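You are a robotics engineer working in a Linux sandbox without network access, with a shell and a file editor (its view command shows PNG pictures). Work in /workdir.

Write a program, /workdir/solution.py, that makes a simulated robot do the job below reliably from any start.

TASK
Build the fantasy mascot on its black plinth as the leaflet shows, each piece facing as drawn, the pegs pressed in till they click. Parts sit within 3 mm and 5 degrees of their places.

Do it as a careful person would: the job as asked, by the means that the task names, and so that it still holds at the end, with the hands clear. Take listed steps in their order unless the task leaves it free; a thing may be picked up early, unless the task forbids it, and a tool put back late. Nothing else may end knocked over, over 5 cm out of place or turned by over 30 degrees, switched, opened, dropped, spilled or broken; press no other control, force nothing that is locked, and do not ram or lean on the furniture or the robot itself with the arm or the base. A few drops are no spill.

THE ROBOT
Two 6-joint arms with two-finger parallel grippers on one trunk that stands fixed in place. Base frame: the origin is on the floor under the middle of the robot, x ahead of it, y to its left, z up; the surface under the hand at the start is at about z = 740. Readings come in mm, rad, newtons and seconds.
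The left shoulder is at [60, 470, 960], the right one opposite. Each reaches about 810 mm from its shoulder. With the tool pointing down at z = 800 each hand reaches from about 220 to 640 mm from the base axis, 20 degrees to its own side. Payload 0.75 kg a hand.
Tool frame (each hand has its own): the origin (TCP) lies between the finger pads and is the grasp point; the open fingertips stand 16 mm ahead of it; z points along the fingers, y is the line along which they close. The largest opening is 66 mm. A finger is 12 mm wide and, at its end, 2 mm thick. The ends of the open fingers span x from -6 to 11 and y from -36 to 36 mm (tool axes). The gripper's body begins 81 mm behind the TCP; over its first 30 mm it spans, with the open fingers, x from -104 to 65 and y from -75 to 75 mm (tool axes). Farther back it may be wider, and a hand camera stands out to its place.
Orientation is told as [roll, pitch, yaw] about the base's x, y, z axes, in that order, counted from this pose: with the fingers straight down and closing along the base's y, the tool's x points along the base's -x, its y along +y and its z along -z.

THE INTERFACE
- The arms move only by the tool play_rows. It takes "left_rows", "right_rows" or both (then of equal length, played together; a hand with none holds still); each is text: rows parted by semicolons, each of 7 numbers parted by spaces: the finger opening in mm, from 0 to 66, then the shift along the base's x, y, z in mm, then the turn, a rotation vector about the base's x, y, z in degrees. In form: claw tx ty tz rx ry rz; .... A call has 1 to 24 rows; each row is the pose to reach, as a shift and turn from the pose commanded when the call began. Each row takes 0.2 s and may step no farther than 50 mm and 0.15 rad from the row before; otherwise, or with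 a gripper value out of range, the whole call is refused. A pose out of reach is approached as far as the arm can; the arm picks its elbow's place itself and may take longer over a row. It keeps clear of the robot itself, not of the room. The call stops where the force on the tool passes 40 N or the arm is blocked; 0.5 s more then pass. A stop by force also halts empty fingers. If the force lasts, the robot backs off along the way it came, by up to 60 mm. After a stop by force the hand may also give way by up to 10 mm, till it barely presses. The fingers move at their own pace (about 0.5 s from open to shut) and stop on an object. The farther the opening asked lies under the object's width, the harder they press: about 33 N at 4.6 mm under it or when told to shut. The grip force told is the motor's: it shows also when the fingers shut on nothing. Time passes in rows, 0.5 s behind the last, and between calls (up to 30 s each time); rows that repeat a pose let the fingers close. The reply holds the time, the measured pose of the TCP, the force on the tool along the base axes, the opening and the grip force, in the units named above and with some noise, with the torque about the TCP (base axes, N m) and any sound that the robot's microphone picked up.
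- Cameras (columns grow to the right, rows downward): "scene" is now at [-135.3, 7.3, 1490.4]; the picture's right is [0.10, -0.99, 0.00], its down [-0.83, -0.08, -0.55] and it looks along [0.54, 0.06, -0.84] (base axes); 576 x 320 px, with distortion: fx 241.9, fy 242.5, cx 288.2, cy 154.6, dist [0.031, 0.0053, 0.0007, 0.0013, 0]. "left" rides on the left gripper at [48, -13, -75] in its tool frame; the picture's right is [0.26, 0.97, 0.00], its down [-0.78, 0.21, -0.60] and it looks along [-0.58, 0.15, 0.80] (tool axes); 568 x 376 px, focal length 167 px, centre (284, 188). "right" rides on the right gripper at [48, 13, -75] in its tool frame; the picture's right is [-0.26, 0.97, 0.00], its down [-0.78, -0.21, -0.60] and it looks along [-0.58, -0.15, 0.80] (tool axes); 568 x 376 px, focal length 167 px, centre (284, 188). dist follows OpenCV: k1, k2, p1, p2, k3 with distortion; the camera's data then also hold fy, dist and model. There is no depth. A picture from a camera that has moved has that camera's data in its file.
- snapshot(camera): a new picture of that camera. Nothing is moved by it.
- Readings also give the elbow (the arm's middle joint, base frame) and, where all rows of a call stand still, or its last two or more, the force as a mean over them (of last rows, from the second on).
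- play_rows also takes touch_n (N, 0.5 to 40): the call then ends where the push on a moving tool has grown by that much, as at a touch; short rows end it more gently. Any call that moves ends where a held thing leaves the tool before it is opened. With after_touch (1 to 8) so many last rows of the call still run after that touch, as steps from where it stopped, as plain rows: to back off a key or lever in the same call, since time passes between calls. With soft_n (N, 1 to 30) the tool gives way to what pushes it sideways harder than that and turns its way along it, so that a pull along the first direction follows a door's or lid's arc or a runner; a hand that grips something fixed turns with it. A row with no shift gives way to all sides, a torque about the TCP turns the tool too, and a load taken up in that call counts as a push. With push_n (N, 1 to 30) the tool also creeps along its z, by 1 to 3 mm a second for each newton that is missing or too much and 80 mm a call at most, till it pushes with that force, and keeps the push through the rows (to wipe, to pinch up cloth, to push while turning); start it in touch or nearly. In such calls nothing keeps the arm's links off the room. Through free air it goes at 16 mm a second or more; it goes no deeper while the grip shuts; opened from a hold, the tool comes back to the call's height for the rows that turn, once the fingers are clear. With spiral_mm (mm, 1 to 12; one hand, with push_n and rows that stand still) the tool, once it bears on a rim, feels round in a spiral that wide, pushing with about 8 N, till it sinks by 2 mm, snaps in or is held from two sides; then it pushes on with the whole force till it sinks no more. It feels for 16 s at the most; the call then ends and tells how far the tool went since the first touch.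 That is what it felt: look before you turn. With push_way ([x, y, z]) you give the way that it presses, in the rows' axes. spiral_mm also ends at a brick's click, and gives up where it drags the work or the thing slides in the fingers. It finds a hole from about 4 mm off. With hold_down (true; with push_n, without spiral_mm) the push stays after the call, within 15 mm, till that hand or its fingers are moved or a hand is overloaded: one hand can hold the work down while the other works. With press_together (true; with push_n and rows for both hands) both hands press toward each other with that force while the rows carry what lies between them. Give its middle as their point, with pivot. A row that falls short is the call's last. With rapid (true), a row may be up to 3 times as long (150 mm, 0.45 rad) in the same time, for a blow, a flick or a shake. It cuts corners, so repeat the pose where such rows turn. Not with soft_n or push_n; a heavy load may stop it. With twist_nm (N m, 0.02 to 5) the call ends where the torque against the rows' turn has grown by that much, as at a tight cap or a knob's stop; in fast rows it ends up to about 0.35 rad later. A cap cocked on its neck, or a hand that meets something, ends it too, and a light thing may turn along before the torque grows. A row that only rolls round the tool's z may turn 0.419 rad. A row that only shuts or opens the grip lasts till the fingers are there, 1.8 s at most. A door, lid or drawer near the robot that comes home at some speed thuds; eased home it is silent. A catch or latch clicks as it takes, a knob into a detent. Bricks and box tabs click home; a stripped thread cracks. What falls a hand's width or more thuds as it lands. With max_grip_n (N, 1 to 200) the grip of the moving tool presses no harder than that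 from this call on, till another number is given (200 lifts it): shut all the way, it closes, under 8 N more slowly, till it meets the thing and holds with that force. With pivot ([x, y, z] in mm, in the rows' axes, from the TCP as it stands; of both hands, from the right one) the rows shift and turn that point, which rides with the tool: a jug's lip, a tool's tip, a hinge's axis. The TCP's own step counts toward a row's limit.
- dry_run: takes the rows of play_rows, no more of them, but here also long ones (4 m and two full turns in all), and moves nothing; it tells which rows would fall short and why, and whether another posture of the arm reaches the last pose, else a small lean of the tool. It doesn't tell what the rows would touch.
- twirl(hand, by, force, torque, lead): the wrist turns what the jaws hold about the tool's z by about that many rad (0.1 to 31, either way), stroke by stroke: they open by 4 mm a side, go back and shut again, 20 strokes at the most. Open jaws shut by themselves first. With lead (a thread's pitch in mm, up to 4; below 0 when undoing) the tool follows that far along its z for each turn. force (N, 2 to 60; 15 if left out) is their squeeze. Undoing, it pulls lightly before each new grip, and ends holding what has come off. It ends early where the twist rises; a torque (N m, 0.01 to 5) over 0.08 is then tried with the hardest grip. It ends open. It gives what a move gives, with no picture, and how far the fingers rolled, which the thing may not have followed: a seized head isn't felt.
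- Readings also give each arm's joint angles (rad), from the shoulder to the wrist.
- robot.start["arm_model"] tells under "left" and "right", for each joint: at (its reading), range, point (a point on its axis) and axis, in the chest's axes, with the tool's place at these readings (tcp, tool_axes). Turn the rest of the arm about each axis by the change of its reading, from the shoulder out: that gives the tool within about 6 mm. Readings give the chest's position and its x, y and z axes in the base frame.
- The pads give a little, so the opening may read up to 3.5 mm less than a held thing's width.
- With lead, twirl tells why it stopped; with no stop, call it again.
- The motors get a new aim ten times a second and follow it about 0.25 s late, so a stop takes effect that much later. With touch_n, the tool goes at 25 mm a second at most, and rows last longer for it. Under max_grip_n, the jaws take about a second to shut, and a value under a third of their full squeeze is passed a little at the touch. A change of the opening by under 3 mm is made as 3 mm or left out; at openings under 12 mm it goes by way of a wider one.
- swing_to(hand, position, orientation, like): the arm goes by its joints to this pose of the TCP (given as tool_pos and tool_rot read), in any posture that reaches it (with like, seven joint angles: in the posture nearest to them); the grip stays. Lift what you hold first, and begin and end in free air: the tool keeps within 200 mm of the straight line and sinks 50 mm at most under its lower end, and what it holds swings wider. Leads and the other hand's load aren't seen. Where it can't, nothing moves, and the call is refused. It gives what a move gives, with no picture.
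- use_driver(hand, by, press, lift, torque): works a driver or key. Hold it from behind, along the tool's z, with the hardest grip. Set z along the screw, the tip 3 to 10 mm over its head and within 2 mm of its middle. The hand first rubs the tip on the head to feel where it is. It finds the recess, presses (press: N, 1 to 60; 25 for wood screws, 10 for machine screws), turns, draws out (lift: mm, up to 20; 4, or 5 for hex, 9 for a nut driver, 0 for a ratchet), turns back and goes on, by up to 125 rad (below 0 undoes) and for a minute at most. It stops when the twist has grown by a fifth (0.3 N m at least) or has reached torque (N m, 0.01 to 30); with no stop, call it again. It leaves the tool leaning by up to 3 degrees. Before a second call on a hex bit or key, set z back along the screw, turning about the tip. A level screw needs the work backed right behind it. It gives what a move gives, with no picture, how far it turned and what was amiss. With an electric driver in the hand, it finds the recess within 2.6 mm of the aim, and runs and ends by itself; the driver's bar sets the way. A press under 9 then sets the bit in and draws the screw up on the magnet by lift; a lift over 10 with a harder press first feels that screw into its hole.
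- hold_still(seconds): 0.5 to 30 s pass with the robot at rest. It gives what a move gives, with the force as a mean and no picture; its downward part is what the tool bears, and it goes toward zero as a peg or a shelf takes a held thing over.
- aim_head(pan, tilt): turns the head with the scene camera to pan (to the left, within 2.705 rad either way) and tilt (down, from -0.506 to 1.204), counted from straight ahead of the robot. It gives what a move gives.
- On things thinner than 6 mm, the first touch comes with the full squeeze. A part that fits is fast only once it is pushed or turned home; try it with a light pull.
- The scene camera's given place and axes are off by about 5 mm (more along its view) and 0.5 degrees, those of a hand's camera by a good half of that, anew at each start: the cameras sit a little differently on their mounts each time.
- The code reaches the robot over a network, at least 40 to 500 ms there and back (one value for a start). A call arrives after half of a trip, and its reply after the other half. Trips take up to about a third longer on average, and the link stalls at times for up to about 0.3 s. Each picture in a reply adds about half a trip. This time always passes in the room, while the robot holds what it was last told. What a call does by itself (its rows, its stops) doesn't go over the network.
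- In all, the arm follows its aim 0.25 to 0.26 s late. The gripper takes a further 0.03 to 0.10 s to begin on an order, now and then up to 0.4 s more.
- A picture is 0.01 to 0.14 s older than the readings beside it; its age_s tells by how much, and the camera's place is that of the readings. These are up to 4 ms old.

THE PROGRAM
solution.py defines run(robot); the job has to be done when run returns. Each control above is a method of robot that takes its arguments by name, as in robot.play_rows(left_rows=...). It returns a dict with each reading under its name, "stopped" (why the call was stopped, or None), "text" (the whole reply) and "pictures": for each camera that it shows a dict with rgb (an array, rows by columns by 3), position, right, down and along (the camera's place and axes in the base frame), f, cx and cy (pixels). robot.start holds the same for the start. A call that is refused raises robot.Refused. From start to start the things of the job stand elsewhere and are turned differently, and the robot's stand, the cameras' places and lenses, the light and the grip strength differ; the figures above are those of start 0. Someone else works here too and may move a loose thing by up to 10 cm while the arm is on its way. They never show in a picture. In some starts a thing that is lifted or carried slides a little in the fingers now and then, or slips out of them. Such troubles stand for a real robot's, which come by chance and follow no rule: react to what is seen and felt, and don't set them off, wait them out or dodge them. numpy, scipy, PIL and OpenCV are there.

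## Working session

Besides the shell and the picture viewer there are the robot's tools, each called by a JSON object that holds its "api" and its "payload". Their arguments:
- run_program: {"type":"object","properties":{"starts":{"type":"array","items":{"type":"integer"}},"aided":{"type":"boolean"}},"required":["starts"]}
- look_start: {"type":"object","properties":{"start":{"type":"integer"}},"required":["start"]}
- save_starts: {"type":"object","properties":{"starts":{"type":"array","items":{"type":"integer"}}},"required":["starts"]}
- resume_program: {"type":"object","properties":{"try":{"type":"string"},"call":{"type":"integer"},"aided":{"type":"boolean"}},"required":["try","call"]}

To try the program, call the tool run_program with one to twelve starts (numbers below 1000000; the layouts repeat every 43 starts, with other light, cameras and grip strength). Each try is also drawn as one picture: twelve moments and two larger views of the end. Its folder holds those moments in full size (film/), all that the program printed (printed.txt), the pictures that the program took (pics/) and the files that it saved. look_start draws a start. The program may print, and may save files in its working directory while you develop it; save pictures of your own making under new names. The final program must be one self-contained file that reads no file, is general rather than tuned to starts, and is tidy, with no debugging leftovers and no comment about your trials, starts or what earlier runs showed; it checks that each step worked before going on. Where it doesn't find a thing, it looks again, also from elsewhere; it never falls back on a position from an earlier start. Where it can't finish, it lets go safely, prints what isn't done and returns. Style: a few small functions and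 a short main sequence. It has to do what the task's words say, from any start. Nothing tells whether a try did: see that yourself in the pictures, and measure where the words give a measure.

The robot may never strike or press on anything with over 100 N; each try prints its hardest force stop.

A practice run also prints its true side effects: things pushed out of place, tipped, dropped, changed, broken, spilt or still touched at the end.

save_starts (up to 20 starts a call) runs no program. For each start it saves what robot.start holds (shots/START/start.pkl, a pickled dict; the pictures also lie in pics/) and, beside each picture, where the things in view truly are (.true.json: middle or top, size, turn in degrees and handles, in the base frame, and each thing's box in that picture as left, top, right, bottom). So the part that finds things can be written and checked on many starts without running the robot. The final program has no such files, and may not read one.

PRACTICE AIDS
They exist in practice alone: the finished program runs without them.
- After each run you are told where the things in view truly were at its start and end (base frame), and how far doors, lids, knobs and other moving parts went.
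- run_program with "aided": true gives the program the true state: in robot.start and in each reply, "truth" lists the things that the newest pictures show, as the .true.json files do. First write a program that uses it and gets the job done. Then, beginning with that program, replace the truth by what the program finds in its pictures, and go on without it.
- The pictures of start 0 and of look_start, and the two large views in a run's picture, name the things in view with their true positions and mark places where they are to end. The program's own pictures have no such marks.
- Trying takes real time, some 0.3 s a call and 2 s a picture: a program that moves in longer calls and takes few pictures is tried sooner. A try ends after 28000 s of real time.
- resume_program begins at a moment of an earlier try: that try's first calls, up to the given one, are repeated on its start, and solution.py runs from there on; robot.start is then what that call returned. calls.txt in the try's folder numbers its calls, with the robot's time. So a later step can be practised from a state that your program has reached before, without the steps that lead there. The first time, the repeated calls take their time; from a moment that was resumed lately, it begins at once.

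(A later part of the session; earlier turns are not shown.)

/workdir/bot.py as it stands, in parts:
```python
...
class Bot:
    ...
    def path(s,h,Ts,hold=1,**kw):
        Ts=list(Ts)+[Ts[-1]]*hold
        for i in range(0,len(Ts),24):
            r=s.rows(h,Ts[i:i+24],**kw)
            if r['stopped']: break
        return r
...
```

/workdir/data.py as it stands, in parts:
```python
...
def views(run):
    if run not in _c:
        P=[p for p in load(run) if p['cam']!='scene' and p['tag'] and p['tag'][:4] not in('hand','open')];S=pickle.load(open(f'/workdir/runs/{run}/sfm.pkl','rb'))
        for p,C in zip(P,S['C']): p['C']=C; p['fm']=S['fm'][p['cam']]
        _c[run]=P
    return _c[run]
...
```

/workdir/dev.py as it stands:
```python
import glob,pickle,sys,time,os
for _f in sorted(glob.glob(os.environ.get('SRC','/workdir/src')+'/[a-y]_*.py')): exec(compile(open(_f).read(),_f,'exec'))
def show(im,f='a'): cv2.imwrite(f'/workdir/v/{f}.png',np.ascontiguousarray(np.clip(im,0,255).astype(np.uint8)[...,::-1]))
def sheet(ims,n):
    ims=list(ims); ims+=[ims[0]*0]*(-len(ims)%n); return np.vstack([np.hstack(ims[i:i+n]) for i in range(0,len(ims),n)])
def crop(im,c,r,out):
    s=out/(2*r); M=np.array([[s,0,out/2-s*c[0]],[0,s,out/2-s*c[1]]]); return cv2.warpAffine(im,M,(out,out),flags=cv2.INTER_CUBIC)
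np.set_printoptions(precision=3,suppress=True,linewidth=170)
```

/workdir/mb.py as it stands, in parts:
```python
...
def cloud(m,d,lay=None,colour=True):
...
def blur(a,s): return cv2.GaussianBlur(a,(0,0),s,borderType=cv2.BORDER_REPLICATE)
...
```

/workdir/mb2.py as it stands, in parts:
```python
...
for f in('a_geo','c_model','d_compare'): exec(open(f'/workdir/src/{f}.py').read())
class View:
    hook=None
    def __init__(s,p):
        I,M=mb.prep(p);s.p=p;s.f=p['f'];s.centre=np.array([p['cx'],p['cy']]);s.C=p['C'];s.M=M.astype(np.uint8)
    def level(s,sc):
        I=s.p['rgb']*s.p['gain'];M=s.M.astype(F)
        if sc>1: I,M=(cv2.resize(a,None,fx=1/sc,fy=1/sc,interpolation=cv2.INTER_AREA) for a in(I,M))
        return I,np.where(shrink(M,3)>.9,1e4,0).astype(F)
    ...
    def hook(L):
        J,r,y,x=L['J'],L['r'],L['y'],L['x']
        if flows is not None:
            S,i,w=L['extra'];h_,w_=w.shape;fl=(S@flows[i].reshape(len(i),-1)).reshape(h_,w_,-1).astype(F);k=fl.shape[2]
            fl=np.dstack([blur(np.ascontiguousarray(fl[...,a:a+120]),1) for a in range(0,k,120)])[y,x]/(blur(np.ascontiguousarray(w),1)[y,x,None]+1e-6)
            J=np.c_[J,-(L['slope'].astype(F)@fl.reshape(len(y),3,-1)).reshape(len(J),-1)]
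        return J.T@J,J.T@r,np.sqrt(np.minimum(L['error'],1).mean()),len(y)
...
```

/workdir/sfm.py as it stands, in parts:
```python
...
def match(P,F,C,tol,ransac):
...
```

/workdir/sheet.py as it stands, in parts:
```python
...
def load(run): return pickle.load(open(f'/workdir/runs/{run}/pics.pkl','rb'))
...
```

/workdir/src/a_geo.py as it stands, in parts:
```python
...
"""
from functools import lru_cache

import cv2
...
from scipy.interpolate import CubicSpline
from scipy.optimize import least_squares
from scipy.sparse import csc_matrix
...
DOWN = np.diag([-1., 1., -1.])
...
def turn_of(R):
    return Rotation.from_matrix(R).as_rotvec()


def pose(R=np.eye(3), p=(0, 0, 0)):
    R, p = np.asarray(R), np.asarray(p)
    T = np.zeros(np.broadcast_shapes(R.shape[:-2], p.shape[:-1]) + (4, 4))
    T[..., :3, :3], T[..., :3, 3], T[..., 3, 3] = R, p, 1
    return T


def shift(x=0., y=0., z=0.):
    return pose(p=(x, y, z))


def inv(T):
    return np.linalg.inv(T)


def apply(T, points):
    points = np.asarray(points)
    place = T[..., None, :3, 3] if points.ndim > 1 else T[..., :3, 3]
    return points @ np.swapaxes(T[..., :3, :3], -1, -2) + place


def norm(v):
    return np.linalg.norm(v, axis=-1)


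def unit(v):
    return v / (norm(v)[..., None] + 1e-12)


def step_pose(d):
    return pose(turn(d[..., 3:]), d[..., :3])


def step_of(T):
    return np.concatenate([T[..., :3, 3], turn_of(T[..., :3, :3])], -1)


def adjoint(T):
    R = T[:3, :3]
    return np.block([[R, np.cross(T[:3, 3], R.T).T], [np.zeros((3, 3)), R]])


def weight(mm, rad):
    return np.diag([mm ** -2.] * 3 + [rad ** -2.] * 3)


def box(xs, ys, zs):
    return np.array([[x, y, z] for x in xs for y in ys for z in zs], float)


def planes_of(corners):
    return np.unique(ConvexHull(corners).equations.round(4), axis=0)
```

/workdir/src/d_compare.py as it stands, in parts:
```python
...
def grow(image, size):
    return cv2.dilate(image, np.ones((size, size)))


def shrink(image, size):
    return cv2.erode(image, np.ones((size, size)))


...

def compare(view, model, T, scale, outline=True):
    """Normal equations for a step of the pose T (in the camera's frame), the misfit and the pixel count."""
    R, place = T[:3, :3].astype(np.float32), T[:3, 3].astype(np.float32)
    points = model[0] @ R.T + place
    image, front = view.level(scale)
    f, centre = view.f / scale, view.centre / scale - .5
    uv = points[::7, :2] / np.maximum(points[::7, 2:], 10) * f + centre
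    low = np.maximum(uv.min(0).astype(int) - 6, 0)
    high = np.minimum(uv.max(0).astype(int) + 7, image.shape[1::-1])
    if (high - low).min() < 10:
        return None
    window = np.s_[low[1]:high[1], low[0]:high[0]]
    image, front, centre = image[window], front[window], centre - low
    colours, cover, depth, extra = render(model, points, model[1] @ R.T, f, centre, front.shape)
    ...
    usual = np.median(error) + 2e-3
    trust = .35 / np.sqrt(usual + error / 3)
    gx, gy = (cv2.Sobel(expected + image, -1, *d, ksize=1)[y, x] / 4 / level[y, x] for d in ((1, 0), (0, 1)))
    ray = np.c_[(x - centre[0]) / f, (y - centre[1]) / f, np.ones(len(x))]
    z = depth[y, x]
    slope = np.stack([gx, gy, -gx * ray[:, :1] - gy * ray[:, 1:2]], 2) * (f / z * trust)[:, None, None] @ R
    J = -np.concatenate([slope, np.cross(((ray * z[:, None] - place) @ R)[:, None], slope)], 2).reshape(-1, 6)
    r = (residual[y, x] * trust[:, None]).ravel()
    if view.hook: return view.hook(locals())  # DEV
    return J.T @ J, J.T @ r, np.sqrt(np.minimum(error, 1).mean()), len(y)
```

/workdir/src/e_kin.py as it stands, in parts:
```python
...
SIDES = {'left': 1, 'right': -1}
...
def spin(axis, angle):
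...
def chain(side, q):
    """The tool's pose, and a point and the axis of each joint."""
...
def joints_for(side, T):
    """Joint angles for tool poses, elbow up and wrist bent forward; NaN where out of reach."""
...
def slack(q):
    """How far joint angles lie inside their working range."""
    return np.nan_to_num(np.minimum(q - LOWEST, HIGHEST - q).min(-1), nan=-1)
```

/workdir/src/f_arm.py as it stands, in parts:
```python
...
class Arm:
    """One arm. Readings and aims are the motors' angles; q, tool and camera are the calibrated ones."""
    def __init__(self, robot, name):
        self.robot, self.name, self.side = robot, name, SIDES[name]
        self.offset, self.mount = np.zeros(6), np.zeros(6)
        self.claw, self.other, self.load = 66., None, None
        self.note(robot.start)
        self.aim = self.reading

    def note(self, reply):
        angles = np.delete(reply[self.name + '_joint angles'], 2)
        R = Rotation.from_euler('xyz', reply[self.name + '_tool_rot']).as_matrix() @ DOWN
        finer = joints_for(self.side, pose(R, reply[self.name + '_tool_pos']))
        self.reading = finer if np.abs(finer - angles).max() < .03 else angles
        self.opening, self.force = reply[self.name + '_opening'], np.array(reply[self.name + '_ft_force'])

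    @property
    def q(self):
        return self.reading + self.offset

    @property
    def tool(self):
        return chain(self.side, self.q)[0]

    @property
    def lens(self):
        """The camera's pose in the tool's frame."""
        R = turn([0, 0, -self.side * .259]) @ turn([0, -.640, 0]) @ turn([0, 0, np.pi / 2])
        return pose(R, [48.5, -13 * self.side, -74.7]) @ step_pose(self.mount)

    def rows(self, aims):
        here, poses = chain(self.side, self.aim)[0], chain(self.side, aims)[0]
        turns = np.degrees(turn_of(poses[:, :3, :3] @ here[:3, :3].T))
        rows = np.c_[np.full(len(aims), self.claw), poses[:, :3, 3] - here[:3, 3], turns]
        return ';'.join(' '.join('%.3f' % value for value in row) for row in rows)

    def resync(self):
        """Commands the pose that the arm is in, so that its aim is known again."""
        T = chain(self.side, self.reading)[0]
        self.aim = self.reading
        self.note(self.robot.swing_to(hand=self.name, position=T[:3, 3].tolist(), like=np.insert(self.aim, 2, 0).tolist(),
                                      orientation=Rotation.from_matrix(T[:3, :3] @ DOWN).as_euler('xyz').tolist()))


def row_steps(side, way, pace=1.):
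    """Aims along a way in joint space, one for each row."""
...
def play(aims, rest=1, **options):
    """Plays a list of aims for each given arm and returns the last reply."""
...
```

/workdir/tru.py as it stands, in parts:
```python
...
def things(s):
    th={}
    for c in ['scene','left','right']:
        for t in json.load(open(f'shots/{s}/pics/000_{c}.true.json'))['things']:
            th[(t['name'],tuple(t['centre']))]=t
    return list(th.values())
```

View /workdir/v/a.png

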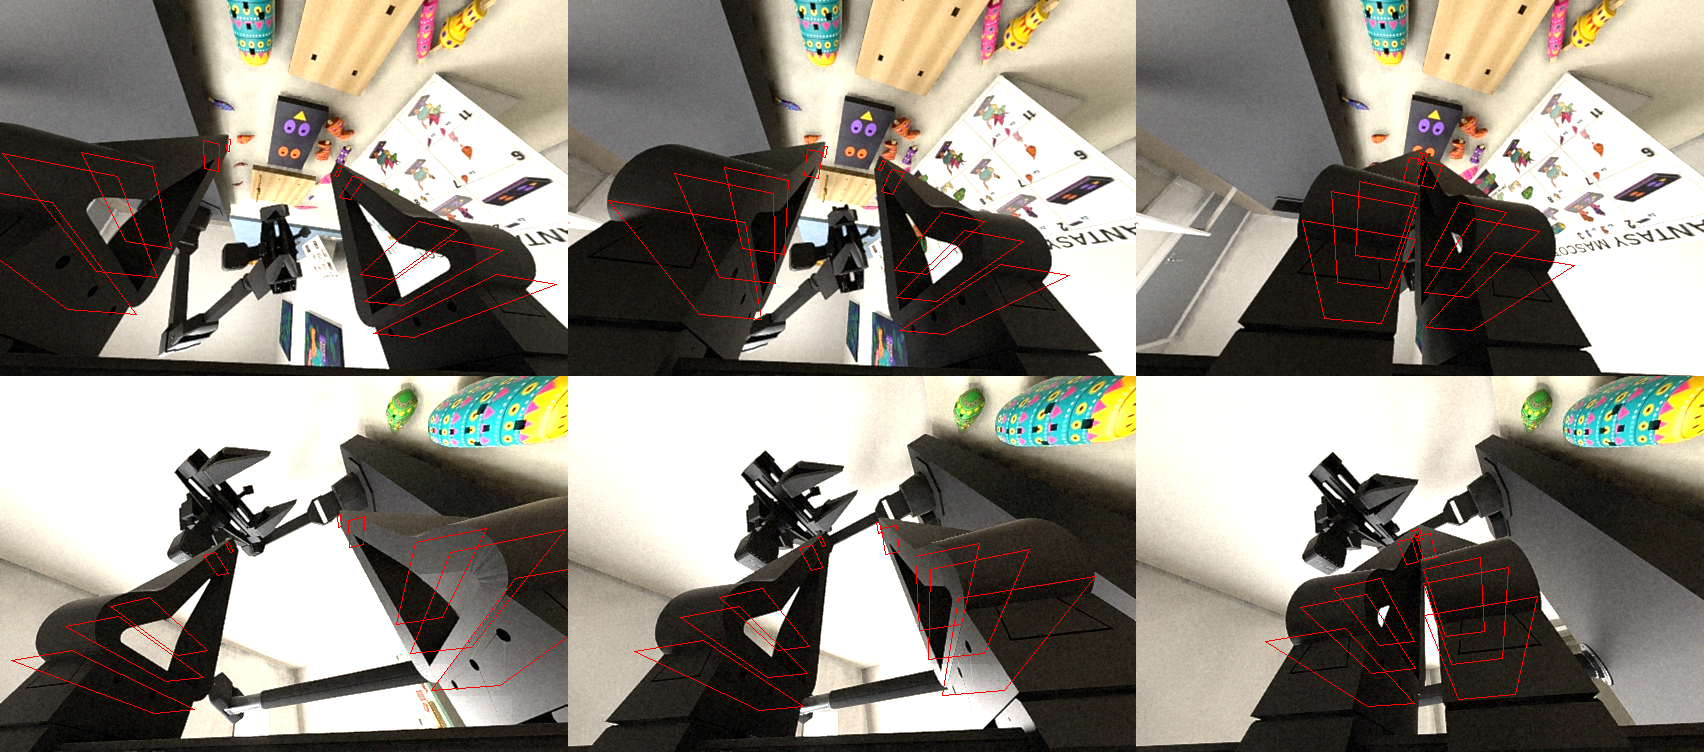

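```bash
cd /workdir; python3 - <<'E'
s=open('src/d_compare.py').read()
s=s.replace("def compare(view, model, T, scale, outline=True):","def compare(view, front, model, T, scale, outline=True):")
s=s.replace("    image, front = view.level(scale)\n","    image = view.level(scale)\n    front = front[scale // 2::scale, scale // 2::scale]\n")
s=s.replace("    if view.hook: return view.hook(locals())  # DEV\n","    if getattr(view, 'hook', 0): return view.hook(locals())  # DEV\n")
open('src/d_compare.py','w').write(s)
E
cat > src/g_world.py <<'E'
# ---------------------------------------------------------------- what is where

TABLE, DECK = 740., 762.
# Sections of a finger: z, x from, x to, y from, y to (y counts from half the opening).
FINGER = np.array([[16, 1, 8, 0, 2], [0, -3.5, 11.5, 1, 8.5], [-38, -16, 20, 6, 22], [-47, -20, 23, 7, 25.5],
                   [-57, -22, 25, 7.5, 25.5], [-62, -20, 20, 8, 30], [-75, -20, 20, 8, 30]])
FINGER_Z = np.array([15, 12.5, 9.5, 6, 2, -3, -9, -16, -24, -33, -43, -53, -66])
# The rest of a hand as balls: x, y, z, radius.
PALM = np.array([[0, y, -92, 26] for y in range(-57, 58, 19)] + [[46, y, -90, 22] for y in (-13, 13)]
                + [[-35, 0, -115, 26], [-55, 0, -112, 26], [0, 0, -130, 38], [0, 0, -165, 38], [0, 0, -200, 38]]
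                + [[x, y, z, 19] for x in (-68, -88) for y in (-9, 9) for z in (-97, -117)], float)


def finger_section(z):
    return [np.interp(-z, -FINGER[:, 0], column) for column in FINGER.T[1:]]


def finger_balls():
    x0, x1, y0, y1 = finger_section(FINGER_Z)
    r = (y1 - y0) / 2
    return np.vstack([np.c_[x0 + r + (x1 - x0 - 2 * r) * k, y0 + r, FINGER_Z, r] for k in np.linspace(0, 1, 3)])


def hand_balls(opening):
    """Balls that fill a hand, in the tool's frame, for one opening or many."""
    fingers = finger_balls() + np.multiply.outer(opening, [[0, .5, 0, 0]])
    return np.concatenate([fingers, fingers * [1, -1, 1, 1], np.broadcast_to(PALM, np.shape(opening) + PALM.shape)], -2)


def hand_solids(opening):
    """Corners of the convex blocks that a hand hides things behind."""
    levels = (17, 11, 5, -2, -12, -24, -38, -47, -57, -75)
    sections = []
    for z in levels:
        x0, x1, y0, y1 = finger_section(z)
        rim = 1 + (17 - z) / 30
        sections.append(box((x0 - rim, x1 + rim), np.array([y0 - rim / 2, y1 + rim]) + opening / 2, [z]))
    slices = [np.vstack(pair) * [1, side, 1] for pair in zip(sections, sections[1:]) for side in (1, -1)]
    return slices + [box((-22, 22), (-77, 77), (-72, -112)), box((-106, -20), (-28, 28), (-80, -135)),
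                     box((-35, 35), (-35, 35), (-112, -220)), box((22, 67), (-30, 30), (-72, -110))]


class Thing:
    def __init__(self, kind, T):
        self.kind, self.T, self.seated = kind, T, False

    def points(self, step=2.):
        return apply(self.T, cloud(self.kind, step)[0])

    @property
    def middle(self):
        points = self.points(4.)
        return (points.min(0) + points.max(0)) / 2


class World:
    """The arms, the pieces with the plinth first, and the outlines of the racks and of the leaflet."""

    def __init__(self, robot):
        self.robot = robot
        left, right = self.arms = [Arm(robot, name) for name in SIDES]
        left.other, right.other = right, left
        self.things, self.racks, self.leaflet = [], [], None
        self.greys = {name: [] for name in ('scene', *SIDES)}

    @property
    def plinth(self):
        return self.things[0]

    def decks(self):
        """Corners of the tops of the plinth and of the racks."""
        return self.racks + [apply(thing.T, [[-105, -55, 0], [105, -55, 0], [105, 55, 0], [-105, 55, 0]])
                             for thing in self.things[:1]]
E
cat > src/h_view.py <<'E'
# ---------------------------------------------------------------- pictures


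class View:
    """A picture with the table's colour made grey, and the camera's pose."""

    def __init__(self, world, name, picture):
        self.world, self.f = world, picture['f']
        self.centre = np.array([picture['cx'], picture['cy']])
        self.image, self.levels = picture['rgb'], {}
        axes = Rotation.from_matrix(np.array([picture[k] for k in ('right', 'down', 'along')]).T).as_matrix()
        self.C = pose(axes, picture['position'])
        self.arm = next((arm for arm in world.arms if arm.name == name), None)
        if self.arm:
            self.arm.note_pose(self.C @ inv(lens(self.arm.side)))
            self.reading = self.arm.reading
            self.hands = [(arm, arm.reading, arm.opening) for arm in world.arms]
            self.recalibrate()
        else:
            K = np.array([[self.f, 0, self.centre[0]], [0, picture.get('fy', self.f), self.centre[1]], [0, 0, 1]])
            self.image = cv2.undistort(self.image, K, np.array(picture.get('dist', np.zeros(5))))
        pixels = self.image[:150:3, ::3].reshape(-1, 3).astype(float)
        top = pixels.max(1)
        dull = (top - pixels.min(1) < .3 * top) & (top > 70) & (top < 245)
        greys = world.greys[name]
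        if len(greys) < 15 and (dull.mean() > .3 or not greys):
            greys.append(np.median(pixels[dull], 0))
        self.gain = (150 / np.median(greys, 0)).astype(np.float32)

    def recalibrate(self):
        self.tool = chain(self.arm.side, self.reading + self.arm.offset)[0]
        self.C = self.tool @ self.arm.lens

    def level(self, scale):
        image = self.image if scale == 1 else cv2.resize(self.image, None, fx=1 / scale, fy=1 / scale,
                                                         interpolation=cv2.INTER_AREA)
        return image * self.gain

    def project(self, points):
        """Pixel places and depths of points in the base frame."""
        X = apply(inv(self.C), points)
        return X[..., :2] / np.maximum(X[..., 2:], 3) * self.f + self.centre - .5, X[..., 2]

    def sample(self, image, points, outside=0):
        """An image's values where a 2D array of points shows."""
        uv = self.project(points)[0].astype(np.float32)
        return cv2.remap(image, uv, None, cv2.INTER_LINEAR, borderValue=[outside] * 4)

    def outline(self, corners):
        uv, depth = self.project(corners)
        if depth.max() < 5:
            return None
        return cv2.convexHull(np.clip(uv, -9000, 9000).round().astype(np.int32))

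    def front(self, without=()):
        """For each pixel, the depth of the nearest thing that is known to be there."""
        front = np.full(self.image.shape[:2], 1e4, np.float32)
        solids = []
        for arm, reading, opening in self.hands if self.arm else ():
            tool = chain(arm.side, reading + arm.offset)[0]
            solids += [apply(tool, solid) for solid in hand_solids(opening)[:-3 if arm is self.arm else None]]
        for depth, solid in sorted(((self.project(s)[1].mean(), s) for s in solids), key=lambda pair: -pair[0]):
            if depth > 0:
                cv2.fillConvexPoly(front, self.outline(solid), float(depth) - 4)
        rows, columns = np.ogrid[:front.shape[0], :front.shape[1]]
        a, b, c = self.C[2, :3]
        fall = -(a * (columns + .5 - self.centre[0]) + b * (rows + .5 - self.centre[1])) / self.f - c
        decks = np.zeros(front.shape, np.uint8)
        for corners in self.world.decks():
            cv2.fillConvexPoly(decks, self.outline(corners), 1) if self.outline(corners) is not None else None
        depth = (self.C[2, 3] - DECK + 2) / np.maximum(fall, 1e-3)
        front = np.where(decks > 0, np.minimum(front, depth), front).astype(np.float32)
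        for thing in self.world.things[1:]:
            if thing not in without:
                self.cover(front, thing)
        return front

    def step(self, thing, pixels):
        """The spacing of a model's points at which they lie about so many pixels apart."""
        depth = self.project(thing.points(4.)[::5])[1]
        depth = max(np.percentile(depth, 20), 45)
        return float(2 ** (np.round(2 * np.log2(depth / self.f * pixels)) / 2))

    def cover(self, front, thing):
        h, w = front.shape
        uv, depth = self.project(thing.points(4.))
        if not ((depth > 10) & (np.abs(uv - [w / 2, h / 2]) < [w / 2, h / 2]).all(1)).any():
            return
        uv, depth = self.project(thing.points(min(self.step(thing, 2), 4.)))
        u, v = uv.round().astype(int).T
        i = (depth > 10) & (u >= 0) & (u < w) & (v >= 0) & (v < h)
        nearest = np.full(h * w, 1e4, np.float32)
        np.minimum.at(nearest, v[i] * w + u[i], depth[i])
        np.minimum(front, shrink(nearest.reshape(h, w), 4), out=front)


def snapshot(world, name):
    return View(world, name, world.robot.snapshot(camera=name)['pictures'][name])


def fit(groups, views, spread, scales=(2, 2, 1, 1, 1), sway=(1., .005)):
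    """Moves groups of things, each as one, till they match the views.

    spread (mm, rad) tells for each group how far off it may be, sway the same for the cameras.
    Returns for each group its misfit and the information on its pose, taken at its first thing.
    """
    n = len(groups)
    frames = [group[0].T @ shift(*cloud(group[0].kind, 4.)[0].mean(0)) for group in groups]
    priors = block_diag(*[weight(*s) for s in spread], *[weight(*sway)] * len(views))
    fronts = {(view, thing): view.front([thing]) for view in views for group in groups for thing in group}
    total, cameras = np.zeros(len(priors)), [view.C for view in views]
    for scale in scales:
        H, g, sums = priors.copy(), -priors @ total, np.zeros((n, 2))
        for (k, group), (v, view) in product(enumerate(groups), enumerate(views)):
            for thing in group:
                T = inv(cameras[v]) @ thing.T
                size = np.ptp(cloud(thing.kind, 4.)[0], axis=0).max() / max(norm(T[:3, 3]), 40)
                level = min(scale * (2 if size > 1.1 else 1), 4)
                model = cloud(thing.kind, view.step(thing, .65 * level))
                found = compare(view, fronts[view, thing], model, T, level, thing.kind != 'plinth')
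                if found:
                    J = np.zeros((6, len(priors)))
                    J[:, 6 * k:6 * k + 6] = adjoint(inv(thing.T) @ frames[k])
                    J[:, 6 * (n + v):6 * (n + v) + 6] = -adjoint(inv(T))
                    H, g = H + J.T @ found[0] @ J, g + J.T @ found[1]
                    sums[k] += found[2] * found[3], found[3]
        step = 1.3 * np.linalg.solve(H, g)
        total += step
        moves = step_pose(step.reshape(-1, 6))
        for k, group in enumerate(groups):
            for thing in group:
                thing.T = frames[k] @ moves[k] @ inv(frames[k]) @ thing.T
            frames[k] = frames[k] @ moves[k]
        cameras = [C @ move for C, move in zip(cameras, moves[n:])]
    return Fit(np.where(sums[:, 1] > 0, sums[:, 0] / np.maximum(sums[:, 1], 1), 1), sums[:, 1], inv(H), frames)
E
python3 - <<'E'
s=open('/workdir/src/a_geo.py').read()
s=s.replace("from functools import lru_cache\n","from collections import namedtuple\nfrom functools import lru_cache\nfrom itertools import product\n").replace("from scipy.optimize","from scipy.linalg import block_diag\nfrom scipy.optimize")
open('/workdir/src/a_geo.py','w').write(s)
s=open('/workdir/src/h_view.py').read()
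s=s.replace("\n\nclass View:","\nFit = namedtuple('Fit', 'misfit pixels covariance frames')\n\n\nclass View:",1)
open('/workdir/src/h_view.py','w').write(s)
s=open('/workdir/src/f_arm.py').read()
a=s.index("    def note(self");b=s.index("    @property\n    def q")
s=s[:a]+'''    def note(self, reply):
        self.reading = np.delete(reply[self.name + '_joint angles'], 2)
        self.opening, self.force = reply[self.name + '_opening'], np.array(reply[self.name + '_ft_force'])
        R = Rotation.from_euler('xyz', reply[self.name + '_tool_rot']).as_matrix() @ DOWN
        self.note_pose(pose(R, reply[self.name + '_tool_pos']))

    def note_pose(self, T):
        """Takes the joint angles from the tool's pose, which is read more finely."""
        finer = joints_for(self.side, T)
        if np.abs(finer - self.reading).max() < .1:
            self.reading = finer
        if self.load:
            self.load.T = self.tool @ self.grip

'''+s[b:]
a=s.index('        """The camera\'s pose in');b=s.index("    def rows")
s=s[:a]+"        return lens(self.side) @ step_pose(self.mount)\n\n"+s[b:]
s=s.replace("self.claw, self.other, self.load = 66., None, None","self.claw, self.other = 66., None\n        self.load, self.grip = None, None")
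open('/workdir/src/f_arm.py','w').write(s)
open('/workdir/src/e_kin.py','a').write('''

def lens(side):
    """A hand camera's pose in the tool's frame."""
    return pose(spin(2, -side * .259) @ spin(1, -.640) @ spin(2, np.pi / 2), [48.5, -13 * side, -74.7])
''')
E
cat >> dev.py <<'E'
def offline(run):
    "world and views from a saved picture list"
    class F: start=pickle.load(open('/workdir/shots/0/start.pkl','rb'))
    w=World(F);V=[]
    for p in pickle.load(open(f'/workdir/runs/{run}/pics.pkl','rb')):
        for a in w.arms:
            if 'reading' in p: a.reading,a.opening=(p['reading'],p['opening']) if a.name==p['cam'] else (p['oreading'],p['oopening'])
        V.append(View(w,p['cam'],p))
    return w,V
E
cat > t.py <<'E'
from dev import *
ims=[]
for s,(x,y) in zip((0,5,17,39),((0,0),(0,0),(0,0),(0,0))):
    w,V=offline(f'011_start{s}');v=V[-1]
    g=np.mgrid[1000:150:-2.5,700:-700:-2.5];P=np.dstack([g[0],g[1],0*g[0]+762])
    ims.append(v.sample(v.level(1),P))
    if s==17:
        # corners of the sheet seen in the picture
        pass
show(sheet(ims,2))
for s,c in ((0,[(241,160),(456,159),(453,309),(249,309)]),(5,[(1089-792,134),(1317-792,130),(1316-792,293),(1094-792,296)]),(17,[(231,703-528),(416,698-528),(419,827-528),(241,832-528)]),(39,[(1073-792,718-528),(1323-792,716-528),(1317-792,891-528),(1079-792,891-528)])):
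    w,V=offline(f'011_start{s}');v=V[-1];uv=np.array(c)/2.2+[110,30]-.5
    def r(x):
        T=pose(spin(2,x[2])@spin(1,x[3]),[x[0],x[1],742]);return (v.project(apply(T,[[0,210,x[4]],[0,-210,x[4]],[0,-210,0],[0,210,0]]))[0]-uv).ravel()
    o=least_squares(r,[700,0,0,.45,297]);print(o.x,o.fun.std())
E
python3 t.py
```

```text
[685.71   84.986   0.002   0.46  306.44 ] 0.3833791182712289
[734.549 -41.567   0.027   0.537 305.853] 0.5030405586567814
[693.108 146.456   0.046   0.503 304.501] 0.37384131043626234
[551.736 -23.615   0.008   0.518 306.386] 0.2768546358423735
```

```bash
cd /workdir; cat > t.py <<'E'
from dev import *
o=[]
for s,x in ((0,[685.71,84.986,0.002,0.46,306.44]),(5,[734.549,-41.567,0.027,0.537,305.853]),(17,[693.108,146.456,0.046,0.503,304.501]),(39,[551.736,-23.615,0.008,0.518,306.386])):
    w,V=offline(f'011_start{s}');v=V[-1];T=pose(spin(2,x[2])@spin(1,x[3]),[x[0],x[1],742])
    g=np.mgrid[299:0:-2,209:-210:-2];I=v.sample(v.level(1),apply(T,np.dstack([0*g[0],g[1],g[0]]))).mean(2);I=cv2.resize(I,(21,15),interpolation=cv2.INTER_AREA);o.append(I/I.max())
o=np.mean(o,0);o=((o-o.min())/np.ptp(o)*9).round().astype(int);print(', '.join("'"+''.join(map(str,r))+"'" for r in o))
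E
python3 t.py
```

```text
'755555655666699999999', '788767776887688868988', '888878778866899889989', '764486668646875789789', '734674447655876688569', '788876787667665577688', '688768876887687877888', '887887878856897989799', '886887578747896988699', '887886468877785787588', '676678877788766567778', '886888833688860122007', '864888852588832222217', '874788842388850122107', '766778866777775555557'
```

```bash
cd /workdir; cat > src/i_find.py <<'E'
# ---------------------------------------------------------------- finding the plinth, the leaflet and the racks

RANDOM = np.random.default_rng(0)
REACH = np.array([[150., -680.], [800., 680.]])
LEAN = .5
# The leaflet's brightness in squares of 20 mm.
LEAFLET = ('755555655666699999999', '788767776887688868988', '888878778866899889989', '764486668646875789789',
           '734674447655876688569', '788876787667665577688', '688768876887687877888', '887887878856897989799',
           '886887578747896988699', '887886468877785787588', '676678877788766567778', '886888833688860122007',
           '864888852588832222217', '874788842388850122107', '766778866777775555557')


def upright(places, z):
    """Poses for rows of x, y and yaw."""
    places = np.asarray(places, float)
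    return pose(spin(2, places[..., 2]), np.concatenate([places[..., :2], np.full_like(places[..., :1], z)], -1))


def likeness(view, image, points, values, poses):
    """Correlation of a flat pattern with the picture; the image's last channel tells where it may be used."""
    scores = []
    for i in range(0, len(poses), 2000):
        seen = view.sample(image, apply(poses[i:i + 2000], points))
        seen, used = seen[..., :-1], seen[..., -1:]
        a, b = ((c - (c * used).sum(1, keepdims=True) / (used.sum(1, keepdims=True) + 1)) * used for c in (seen, values))
        total = (a * b).sum((1, 2)) / np.sqrt((a * a).sum((1, 2)) * (b * b).sum((1, 2)) + 1)
        scores.append(total * np.sqrt(used.mean((1, 2))))
    return np.concatenate(scores)


def find_flat(view, points, values, z, low, high, count):
    """The best pose of a pattern that stands at height z, within bounds on x, y and yaw, and its score."""
    image = view.level(1) if values.shape[1] == 3 else view.level(1).mean(2)
    sigma = 6 * view.f / max(view.project(np.r_[np.add(low, high)[:2] / 2, z])[1], 100)
    free = view.front(view.world.things) > 100
    image = np.dstack([blur(image, max(sigma - .7, .5)), free]).astype(np.float32)
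    places = RANDOM.uniform(low, high, (count, 3))
    for spread in (1, .6, .3, .15, 0):
        scores = likeness(view, image, points, values.astype(np.float32), upright(places, z))
        best = places[np.argsort(-scores)[:40]]
        places = np.r_[best, np.repeat(best, 12, 0) + RANDOM.normal(size=(480, 3)) * spread * np.array([8, 8, .08])]
    return upright(best[0], z), scores.max()


def find_plinth(view, near=None):
    points, _, colours = cloud('plinth', 9.)
    if near is None:
        return find_flat(view, points, colours, DECK, [*REACH[0], -np.pi], [*REACH[1], np.pi], 40000)
    place, leeway = np.r_[near[:2, 3], np.arctan2(near[1, 0], near[0, 0])], np.array([60, 60, .2])
    return find_flat(view, points, colours, DECK, place - leeway, place + leeway, 800)


def find_leaflet(view):
    """The pose of the leaflet's lower edge, with x leading away from its face."""
    up, left = np.mgrid[290:0:-20, 200:-201:-20].reshape(2, -1)
    points = np.c_[up * np.sin(LEAN), left, up * np.cos(LEAN)]
    values = 25. * np.array([list(row) for row in LEAFLET], int).reshape(-1, 1)
    return find_flat(view, points, values, TABLE + 2, [400, -500, -.5], [1000, 500, .5], 20000)


def table_grid(step, z):
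    x, y = np.mgrid[REACH[0, 0]:REACH[1, 0]:step, REACH[0, 1]:REACH[1, 1]:step]
    return np.dstack([x, y, np.full_like(x, z)])


def wooden(image):
    hue, saturation, value = cv2.split(cv2.cvtColor(image, cv2.COLOR_RGB2HSV))
    return (hue > 18) & (hue < 46) & (saturation > .17) & (saturation < .58) & (value > 60)


def find_racks(views):
    """Outlines of the areas at the racks' height that are wood in the pictures."""
    grid = table_grid(2., DECK)
    wood, other = np.zeros((2,) + grid.shape[:2], np.float32)
    for view in views:
        image = blur(view.level(1), 1)
        free = (view.front(view.world.things) > 100) & (grow(vivid(image), 3) == 0)
        shares = view.sample(np.dstack([wooden(image) & free, free]).astype(np.float32), grid)
        shares *= (view.project(grid)[1] > 50)[..., None]
        wood, other = wood + shares[..., 0], other + shares[..., 1] - shares[..., 0]
    mask = ((wood > 1.5) & (other < .25 * wood)).astype(np.uint8)
    mask = grow(shrink(shrink(grow(mask, 5), 5), 9), 9)
    racks = []
    for contour in cv2.findContours(mask, cv2.RETR_EXTERNAL, cv2.CHAIN_APPROX_NONE)[0]:
        if cv2.contourArea(contour) > 2500:
            corners = cv2.boxPoints(cv2.minAreaRect(contour))[:, ::-1] * 2 + REACH[0]
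            racks.append(np.c_[corners, [DECK] * 4])
    return racks


# ---------------------------------------------------------------- calibration

Sighting = namedtuple('Sighting', 'view thing seen whiten')


def sighting(view, thing, scales=(2, 2, 1, 1)):
    """A thing's pose in one camera's frame, with the matrix that scales its errors; None if it doesn't match."""
    before = thing.T
    result = fit([[thing]], [view], [(20, .2)], scales, sway=(.35, .002))
    seen, thing.T = inv(view.C) @ thing.T, before
    if result.misfit[0] < .24 and result.pixels[0] > 500:
        to_middle = adjoint(inv(result.frames[0]) @ view.C @ seen)
        return Sighting(view, thing, seen, np.linalg.inv(np.linalg.cholesky(result.covariance[:6, :6])) @ to_middle)


def calibrate(world, sightings):
    """Finds the joint offsets, camera mounts and poses of things that agree best with the sightings."""
    things = list(dict.fromkeys(s.thing for s in sightings))
    starts = [thing.T for thing in things]
    expected = np.tile([.015] * 3 + [.035] * 3 + [1.8] * 3 + [.004] * 3, 2)

    def errors(x):
        for arm, values in zip(world.arms, (x[:24] * expected).reshape(2, 2, 6)):
            arm.offset, arm.mount = values
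        for thing, T, step in zip(things, starts, x[24:].reshape(-1, 6) * [1, 1, 1, .01, .01, .01]):
            thing.T = T @ step_pose(step)
        out = [x[:24], (world.plinth.T[2] - [0, 0, 1, DECK])[[0, 1, 3]] / [.001, .001, .3]]
        for s in sightings:
            s.view.recalibrate()
            error = s.whiten @ step_of(inv(s.view.C @ s.seen) @ s.thing.T)
            out.append(error / (1 + error @ error / 40) ** .25)
        return np.concatenate(out)

    known = np.concatenate([np.r_[arm.offset, arm.mount] for arm in world.arms]) / expected
    result = least_squares(errors, np.r_[known, np.zeros(6 * len(things))], method='lm', ftol=1e-4)
    return norm(errors(result.x)[27:].reshape(-1, 6))
E
cat > src/j_search.py <<'E'
# ---------------------------------------------------------------- finding the pieces

PAINTS = ('purple', 'pink', 'yellow', 'orange', 'teal', 'green', 'red', 'blue')


def tint(colours):
    """Colours without their brightness."""
    colours = np.asarray(colours, np.float32)
    return colours / (colours.sum(-1, keepdims=True) + 20)


def vivid(image):
    hue, saturation, value = cv2.split(cv2.cvtColor(image, cv2.COLOR_RGB2HSV))
    least = np.where((hue > 20) & (hue < 55), .6, .3)
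    return ((saturation > least) & (saturation * value > 20)).astype(np.uint8)
E
cat > t.py <<'E'
from dev import *
ims=[]
for s in (0,5,17,39):
    w,V=offline(f'011_start{s}');v=V.pop();t0=time.time()
    T,sc=find_plinth(v);L,sl=find_leaflet(v);print(s,T[:3,3],np.degrees(turn_of(T[:3,:3]))[2],sc,L[:3,3],turn_of(L[:3,:3])[2],sl,time.time()-t0)
    w.things=[Thing('plinth',T)];S=[];t0=time.time()
    for v in V:
        uv,z=v.project(T[:3,3])
        if z>0 and 40<uv[0]<530 and -30<uv[1]<180:
            w.plinth.T,sc=find_plinth(v,T);s_=sighting(v,w.plinth,(4,4,2,2,1,1));r=fit([[Thing('plinth',w.plinth.T)]],[v],[(20,.2)],(4,4,2,2,1,1));w.plinth.T=T
            print('  ',v.arm.name,uv.round(),round(sc,2),r.misfit,r.pixels)
            if s_: S.append(s_)
    print(time.time()-t0,calibrate(w,S),time.time()-t0,w.plinth.T[:3,3]);[print(a.offset,a.mount) for a in w.arms]
    [v.recalibrate() for v in V];w.racks=find_racks(V);print([(r.mean(0).round(),norm(r[0]-r[1]).round(),norm(r[1]-r[2]).round()) for r in w.racks])
E
python3 t.py
```

```text
0 [473.986  -7.158 762.   ] -90.17712453300514 0.9381312 [687.451  84.806 742.   ] 0.01016332866703155 0.93855965 1.3263676166534424
   left [141. 152.] 0.42 [0.085] [696.]
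   right [417. 157.] 0.39 [0.09] [471.]
   left [113.  82.] 0.76 [0.088] [10549.]
   right [441.  90.] 0.88 [0.109] [9804.]
0.6089835166931152 [10.     0.931  0.179] 0.7579011917114258 [457.173 -16.285 761.988]
[ 0.005  0.001  0.005 -0.013  0.044 -0.027] [ 0.297  0.307 -0.569 -0.     0.     0.   ]
[ 0.003 -0.001  0.003  0.034 -0.006 -0.032] [-0.216  0.147  0.01   0.001  0.001  0.   ]
[(array([491., 240., 762.]), np.float64(142.0), np.float64(208.0)), (array([ 445., -278.,  762.]), np.float64(218.0), np.float64(223.0))]
5 [479.608  -6.333 762.   ] 44.43680119922133 0.9483042 [734.137 -44.054 742.   ] 0.04626985618141548 0.9513296 1.1064159870147705
   left [143. 159.] 0.43 [0.09] [848.]
   right [415. 162.] 0.31 [1.] [0.]
   left [116.  89.] 0.83 [0.097] [6365.]
   right [441.  93.] 0.88 [0.377] [8268.]
0.5434112548828125 [3.664 0.804] 0.6294214725494385 [504.582   9.035 761.998]
[-0.     0.001  0.001 -0.082 -0.027 -0.034] [-0.035  0.431 -0.299 -0.001 -0.     0.   ]
[0. 0. 0. 0. 0. 0.] [0. 0. 0. 0. 0. 0.]
[(array([547., 301., 762.]), np.float64(213.0), np.float64(145.0)), (array([ 492., -288.,  762.]), np.float64(207.0), np.float64(214.0))]
17 [450.299  60.455 762.   ] -87.33396008709984 0.8842652 [693.816 145.244 742.   ] 0.059327462520119424 0.9574331 0.979809045791626
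   left [289.  31.] 0.75 [0.119] [8730.]
   left [186. 155.] 0.52 [0.137] [591.]
   right [475. 135.] 0.5 [1.] [0.]
   left [168.  81.] 0.92 [0.285] [10006.]
   right [529.  44.] 0.78 [0.095] [7154.]
   left [ 46. 167.] 0.21 [0.098] [137.]
0.6773934364318848 [1.248 2.967 0.12 ] 0.8170766830444336 [458.137  57.832 762.011]
[-0.013 -0.005 -0.002  0.031 -0.011  0.006] [-0.871  0.594  0.751  0.005 -0.001 -0.   ]
[ 0.011  0.001  0.006 -0.022 -0.022 -0.032] [-0.258 -0.334 -0.162 -0.     0.001 -0.   ]
[(array([509., 334., 762.]), np.float64(212.0), np.float64(142.0)), (array([ 469., -184.,  762.]), np.float64(224.0), np.float64(223.0))]
39 [359.129 -24.226 762.   ] -89.32733078549153 0.9587611 [554.604 -22.982 742.   ] 0.007608742876940915 0.92919517 1.1103887557983398
   right [153.   8.] 0.49 [0.133] [6389.]
   left [111. 147.] 0.52 [0.093] [1801.]
   right [415. 157.] 0.34 [0.156] [771.]
   left [78. 64.] 0.9 [0.094] [12212.]
   right [434.  75.] 0.79 [0.137] [12177.]
1.1055362224578857 [ 2.174  1.903 15.069  0.636  1.349] 1.330996036529541 [358.307 -21.777 762.003]
[ 0.007 -0.003  0.007  0.015 -0.006  0.039] [ 0.702 -0.522  0.317 -0.     0.    -0.001]
[-0.007  0.     0.016  0.01   0.028 -0.035] [1.407 2.787 1.18  0.002 0.002 0.   ]
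[(array([400., 233., 762.]), np.float64(206.0), np.float64(140.0)), (array([ 361., -284.,  762.]), np.float64(218.0), np.float64(224.0))]
```

```bash
cd /workdir; cat > src/k_move.py <<'E'
# ---------------------------------------------------------------- keeping clear


class Trouble(Exception):
    """A step did not work out."""


def placed(T, balls):
    """Balls (x, y, z, radius) carried by poses."""
    centres = apply(T, balls[..., :3])
    return np.concatenate([centres, np.broadcast_to(balls[..., 3:], centres.shape[:-1] + (1,))], -1)


def padded_hand(opening):
    """The hand's balls with a margin that grows away from the fingertips."""
    balls = hand_balls(opening)
    balls[..., 3] += .035 * np.clip(10 - balls[..., 2], 0, 130)
    return balls


def forearm_balls(side, q):
    points = chain(side, q)[1]
    share = np.linspace(.15, 1, 6)[:, None]
    centres = points[..., 3:4, :] * (1 - share) + points[..., 2:3, :] * share
    return np.concatenate([centres, np.full_like(centres[..., :1], 38)], -1)


@lru_cache
def piece_balls(kind):
    points = cloud(kind, 3.)[0]
    points = points[np.unique(np.floor(points / (12 if kind == 'body' else 6)), axis=0, return_index=True)[1]]
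    return np.c_[points, np.ones(len(points))]


def ball_skins(balls):
    skins = []
    for *centre, radius in balls:
        k = np.arange(int(min(8 + 4 * radius, 120))) + .5
        z = 1 - 2 * k / len(k)
        skins.append(centre + radius * np.c_[np.sqrt(1 - z * z) * np.cos(2.4 * k), np.sqrt(1 - z * z) * np.sin(2.4 * k), z])
    return np.vstack(skins)


class Obstacles:
    """The room as it is now, less some things and with some arms in it."""

    def __init__(self, world, without=(), arms=()):
        points = [thing.points() for thing in world.things[1:] if thing not in without]
        for arm in arms:
            points += [ball_skins(np.r_[placed(arm.tool, hand_balls(arm.claw if arm.load is None else arm.opening)),
                                        forearm_balls(arm.side, arm.q)])]
        self.tree = cKDTree(np.vstack(points + [np.zeros((1, 3))]), balanced_tree=False)
        self.solids = [planes_of(np.r_[top, top - 100 * UP]) for top in world.decks()]
        if world.leaflet is not None:
            profile = np.array([[-6, 0, -5], [200, 0, -5], [305 * np.sin(LEAN) - 6, 0, 272], [200, 0, 272]])
            self.solids.append(planes_of(apply(world.leaflet, np.r_[profile + [0, 218, 0], profile - [0, 218, 0]])))

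    def gaps(self, balls, limit, table=TABLE):
        """The least clearance of each set of balls, counted up to a limit."""
        centres, radii = balls[..., :3], balls[..., 3]
        gaps = centres[..., 2] - table
        for planes in self.solids:
            gaps = np.minimum(gaps, (centres @ planes[:, :3].T + planes[:, 3]).max(-1))
        for chosen in (radii < 6, (radii >= 6) & (radii < 20), radii >= 20):
            if chosen.any():
                near = self.tree.query(centres[chosen], distance_upper_bound=radii[chosen].max() + limit)[0]
                gaps[chosen] = np.minimum(gaps[chosen], near)
        return np.minimum((gaps - radii).min(-1), limit)

    def room(self, arm, q, limit=25):
        """The clearance of an arm and its load at joint angles."""
        T = chain(arm.side, q)[0]
        balls = padded_hand(arm.claw) if arm.load is None else np.r_[
            padded_hand(arm.opening), placed(arm.grip, piece_balls(arm.load.kind))]
        return self.gaps(np.concatenate([placed(T, balls), forearm_balls(arm.side, q)], -2), limit)


def effort(q, other):
    """About how many rows a move between joint angles takes."""
    return norm((q - other) * [11, 11, 9, 5, 5, 5])


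def route(obstacles, arm, goal):
    """A free way in joint space: straight, over the top, or by a random detour. None if there is none."""
    start, rise = arm.q, np.array([0, -1., 0, 0, 0, 0])
    ends = obstacles.room(arm, np.array([start, goal]))
    ways = [[start, start + a * rise, goal + b * rise, goal] for a, b in product((0, .1, .22, .4, .7), repeat=2)]
    for _ in range(150):
        a, b = RANDOM.normal(size=(2, 6)) * [.2, .2, .2, .5, .4, .5] * RANDOM.uniform(.2, 1.3)
        ways.append([start, np.clip(start + a + .15 * rise, LOWEST, HIGHEST),
                     np.clip(goal + b + .15 * rise, LOWEST, HIGHEST), goal])
    for way in sorted(np.array(ways), key=lambda way: effort(way[1:], way[:-1]).sum()):
        for pace in (1.5, .25):
            steps = row_steps(arm.side, way, pace)
            tips = chain(arm.side, np.r_[[start], steps])[0][:, :3, 3]
            gone = np.cumsum(norm(np.diff(tips, axis=0)))
            needed = np.minimum(20, np.minimum(ends[0] + .2 * gone, ends[1] + .2 * (gone[-1] - gone)) - 4)
            if (obstacles.room(arm, steps) < needed).any():
                break
        else:
            return way


# ---------------------------------------------------------------- steering the soft arms

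STIFFNESS = np.array([43., 265, 227, 10, 37, 10])


def lead(side, q, motion):
    """By how much the aims must lead the joints to make up for sag and for friction against a motion."""
    T, points, axes = chain(side, q)
    elbow, wrist = points[..., 2, :], points[..., 3, :]
    masses = (1, 7.8, .8 * elbow + .2 * points[..., 0, :]), (2, 7.4, .4 * elbow + .6 * wrist), (
        5, 8.8, wrist + 110 * T[..., :3, 2] - 8 * T[..., :3, 0])
    load = sum(force / 1000 * (np.cross(middle[..., None, :] - points, -UP) * axes).sum(-1) * (np.arange(6) <= last)
               for last, force, middle in masses)
    band = np.array([2.7, 4, 7.7, 4.3, 3.5, 3.5]) + np.array([0, 1.25, 0, 0, 0, 0]) * np.abs(load)
    return (band * np.tanh(motion / .002) - np.array([0, 2.35, 2.2, 9, 2, 0]) * load) / 1000


def aims_along(arm, way, pace=1.):
    """The rows' aims that take an arm along a way of true joint angles."""
    dense = [np.linspace(a, b, 6)[1:] for a, b in zip(way, way[1:])]
    motion = np.repeat(np.diff(way, axis=0), 5, axis=0)
    dense = np.vstack(dense)
    aims = dense - arm.offset + lead(arm.side, dense, motion) + arm.trim
    return row_steps(arm.side, np.r_[[arm.aim], aims], pace)


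def follow(ways, pace=1., still=False, **options):
    """Moves arms along their ways. With still, the aims end where friction holds the joints best."""
    aims = {arm: aims_along(arm, way, pace) for arm, way in ways.items()}
    if still:
        for arm, way in ways.items():
            middle = way[-1] - arm.offset + lead(arm.side, way[-1], 0) + arm.trim
            aims[arm] = np.r_[aims[arm], [aims[arm][-1]] * 2, [middle]]
    reply = play(aims, rest=0 if still else 1, **options)
    for arm, way in ways.items(): note_move(arm, way, still)  # DEV
    if reply['stopped']:
        for arm in ways:
            arm.resync()
        raise Trouble('the arm was stopped: %s' % reply['stopped'])
    return reply


def straight(arm, *poses):
    """The way on which the tool goes from pose to pose in straight lines."""
    way, here = [arm.q], arm.tool
    for T in poses:
        count = int(norm(T[:3, 3] - here[:3, 3]) / 15) + 1
        step = step_of(inv(here) @ T)
        way += list(joints_for(arm.side, here @ step_pose(np.linspace(0, 1, count + 1)[1:, None] * step)))
        here = T
    if slack(np.array(way[1:])).min() < -.12 or np.abs(np.diff(way, axis=0)).max() > .6:
        raise Trouble('a pose is out of reach')
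    return np.array(way)


def glide(arm, *poses, pace=.5, still=False, **options):
    return follow({arm: straight(arm, *poses)}, pace, still, **options)


def home(arm):
    return joints_for(arm.side, pose(spin(1, -.5) @ DOWN, [330, 480 * arm.side, 1010]))


def travel(world, arm, goal, still=False):
    """Takes an arm to joint angles on a free way; the other arm makes room if it has to."""
    way = route(Obstacles(world, [arm.load], [arm.other]), arm, goal)
    if way is None and effort(arm.other.q, home(arm.other)) > 1:
        aside = route(Obstacles(world, [arm.other.load], [arm]), arm.other, home(arm.other))
        if aside is not None:
            follow({arm.other: aside})
            way = route(Obstacles(world, [arm.load], [arm.other]), arm, goal)
    if way is None:
        raise Trouble('there is no free way')
    arm.trim = np.zeros(6)
    follow({arm: way}, still=still)


def viewpoints(obstacles, arm, target, distances, lowest=.5, count=1500, room=18):
    """Free joint angles at which the camera has a point in the clear part of its picture, and the lines of sight."""
    bearing, height = RANDOM.uniform([-np.pi, np.sin(lowest)], [np.pi, 1], (count, 2)).T
    R = spin(2, bearing) @ spin(1, np.arccos(height)) @ DOWN @ spin(2, RANDOM.uniform(-np.pi, np.pi, count))
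    sight = R @ unit(np.array([-.1, .05 * arm.side, 1]))
    eye = target - sight * RANDOM.uniform(*distances, (count, 1))
    q = joints_for(arm.side, pose(R, eye - R @ arm.lens[:3, 3]))
    keep = np.flatnonzero(slack(q) > .05)
    keep = keep[obstacles.room(arm, q[keep], room + 1) > room]
    return q[keep], sight[keep]
E
cat > src/l_survey.py <<'E'
# ---------------------------------------------------------------- getting to know the room


def overview(world):
    """Finds the plinth and the leaflet with the head's camera."""
    for arm in world.arms:
        arm.resync()
    follow({arm: np.array([arm.q, home(arm)]) for arm in world.arms})
    for pan, tilt in ((0, .75), (.15, .85), (-.15, .65)):
        world.robot.aim_head(pan=pan, tilt=tilt)
        view = snapshot(world, 'scene')
        (plinth, plinth_score), (leaflet, leaflet_score) = find_plinth(view), find_leaflet(view)
        if min(plinth_score, leaflet_score) > .7:
            world.things, world.leaflet = [Thing('plinth', plinth)], leaflet
            return
    raise Trouble('the plinth or the leaflet is not to be seen')


def calibrate_arms(world):
    """Each hand looks at the plinth from postures that differ as much as they can."""
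    sightings = []
    for arm in world.arms:
        visited = [arm.q]
        for _ in range(12):
            count = sum(s.view.arm is arm for s in sightings)
            if count == 7:
                break
            q, _ = viewpoints(Obstacles(world), arm, world.plinth.T[:3, 3], (230, 330) if count < 2 else (200, 300), .8)
            T = chain(arm.side, q)[0]
            q = q[(placed(T, hand_balls(66.))[..., 2].min(1) > 885) & (np.abs(q[:, [3, 5]]).max(1) < 2.2)]
            news = np.min([norm((q - old) * [3, 3, 3, 1, 1.5, .6]) for old in visited], 0)
            visited.append(q[np.argmax(news - .08 * effort(q, arm.q))])
            travel(world, arm, visited[-1])
            view = snapshot(world, arm.name)
            known = world.plinth.T
            world.plinth.T = find_plinth(view, known)[0]
            found = sighting(view, world.plinth, (4, 4, 4, 4, 2, 2, 1, 1))
            world.plinth.T = known
            if found:
                sightings.append(found)
                errors = calibrate(world, sightings)
        else:
            raise Trouble('the %s hand could not be calibrated' % arm.name)
        travel(world, arm, home(arm))
    say('calibration', errors.round(1), [(arm.offset, arm.mount) for arm in world.arms], world.plinth.T)  # DEV
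    return sightings


def sweep(world):
    """Pictures of the whole table: each hand scans its half, first across and then outward."""
    stations = [(430, y, .25, -np.pi / 2) for y in (580, 490, 400, 310, 220, 130)]
    stations += [(x, y, (x - 220) / 520, 0) for x, y in ((500, 170), (430, 150), (360, 150), (290, 150),
                                                        (290, 420), (370, 420), (450, 420), (520, 420))]
    views = []
    for x, y, tilt, roll in stations:
        ways = {}
        for arm in world.arms:
            obstacles = Obstacles(world, [arm.load])
            R = spin(1, -tilt) @ DOWN @ spin(2, roll * arm.side)
            q = joints_for(arm.side, pose(R, [[x - .3 * up, y * arm.side, 910 + up] for up in (0, 40, 80, 130)]))
            q = q[slack(q) > 0]
            q = q[obstacles.room(arm, q) > 20]
            way = route(obstacles, arm, q[0]) if len(q) else None
            if way is not None:
                ways[arm] = way
        if ways:
            follow(ways)
            views += [snapshot(world, arm.name) for arm in ways]
    return views
E
python3 - <<'E'
s=open('/workdir/src/f_arm.py').read()
s=s.replace("self.offset, self.mount = np.zeros(6), np.zeros(6)","self.offset, self.mount, self.trim = np.zeros((3, 6))")
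open('/workdir/src/f_arm.py','w').write(s)
s=open('/workdir/dev.py').read()
s=s[:s.index('def offline')]+'''LOG=[];MOVES=[];VIEWS=[]
def say(*a):
    with open('say.txt','a') as f: print('[%.0f %.0f]'%(CLOCK[0],time.process_time()),*a,file=f)
CLOCK=[0,0]
def note_move(arm,way,still): MOVES.append((arm.name,np.array(way),arm.aim,arm.q,arm.offset,arm.trim,still,arm.load and arm.load.kind,CLOCK[0]))
_snapshot=snapshot
def snapshot(world,name):
    v=_snapshot(world,name);v.index=len(VIEWS);v.call=CLOCK[1];VIEWS.append(v);return v
class Spy:
    def __init__(s,r): s.r=r;s.start=r.start
    def __getattr__(s,n):
        def call(**k):
            o=getattr(s.r,n)(**k);CLOCK[1]+=1
            if 't' in o: CLOCK[0]=o['t']
            return o
        return call
def dump(obj,name):
    w=obj[0];r=w.robot;w.robot=None
    for a in w.arms: a.robot=None
    import io
    class P(pickle.Pickler):
        def persistent_id(s,o): return o.__name__ if isinstance(o,type) and globals().get(o.__name__) is o and o.__module__==__name__ else None
    with open(name,'wb') as f: P(f).dump(obj)
    w.robot=r
    for a in w.arms: a.robot=r
def undump(name):
    class U(pickle.Unpickler):
        def persistent_load(s,n): return globals()[n]
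    return U(open(name,'rb')).load()
'''
open('/workdir/dev.py','w').write(s)
E
cat > solution.py <<'E'
import sys; sys.path.insert(0,'/workdir')
from dev import *
def run(robot):
    w=World(Spy(robot));S=V=None
    try:
        overview(w);S=calibrate_arms(w);V=sweep(w);say('done')
    finally: dump((w,S,V,MOVES,VIEWS),'survey.pkl')
E
```

```text
(no output)
```

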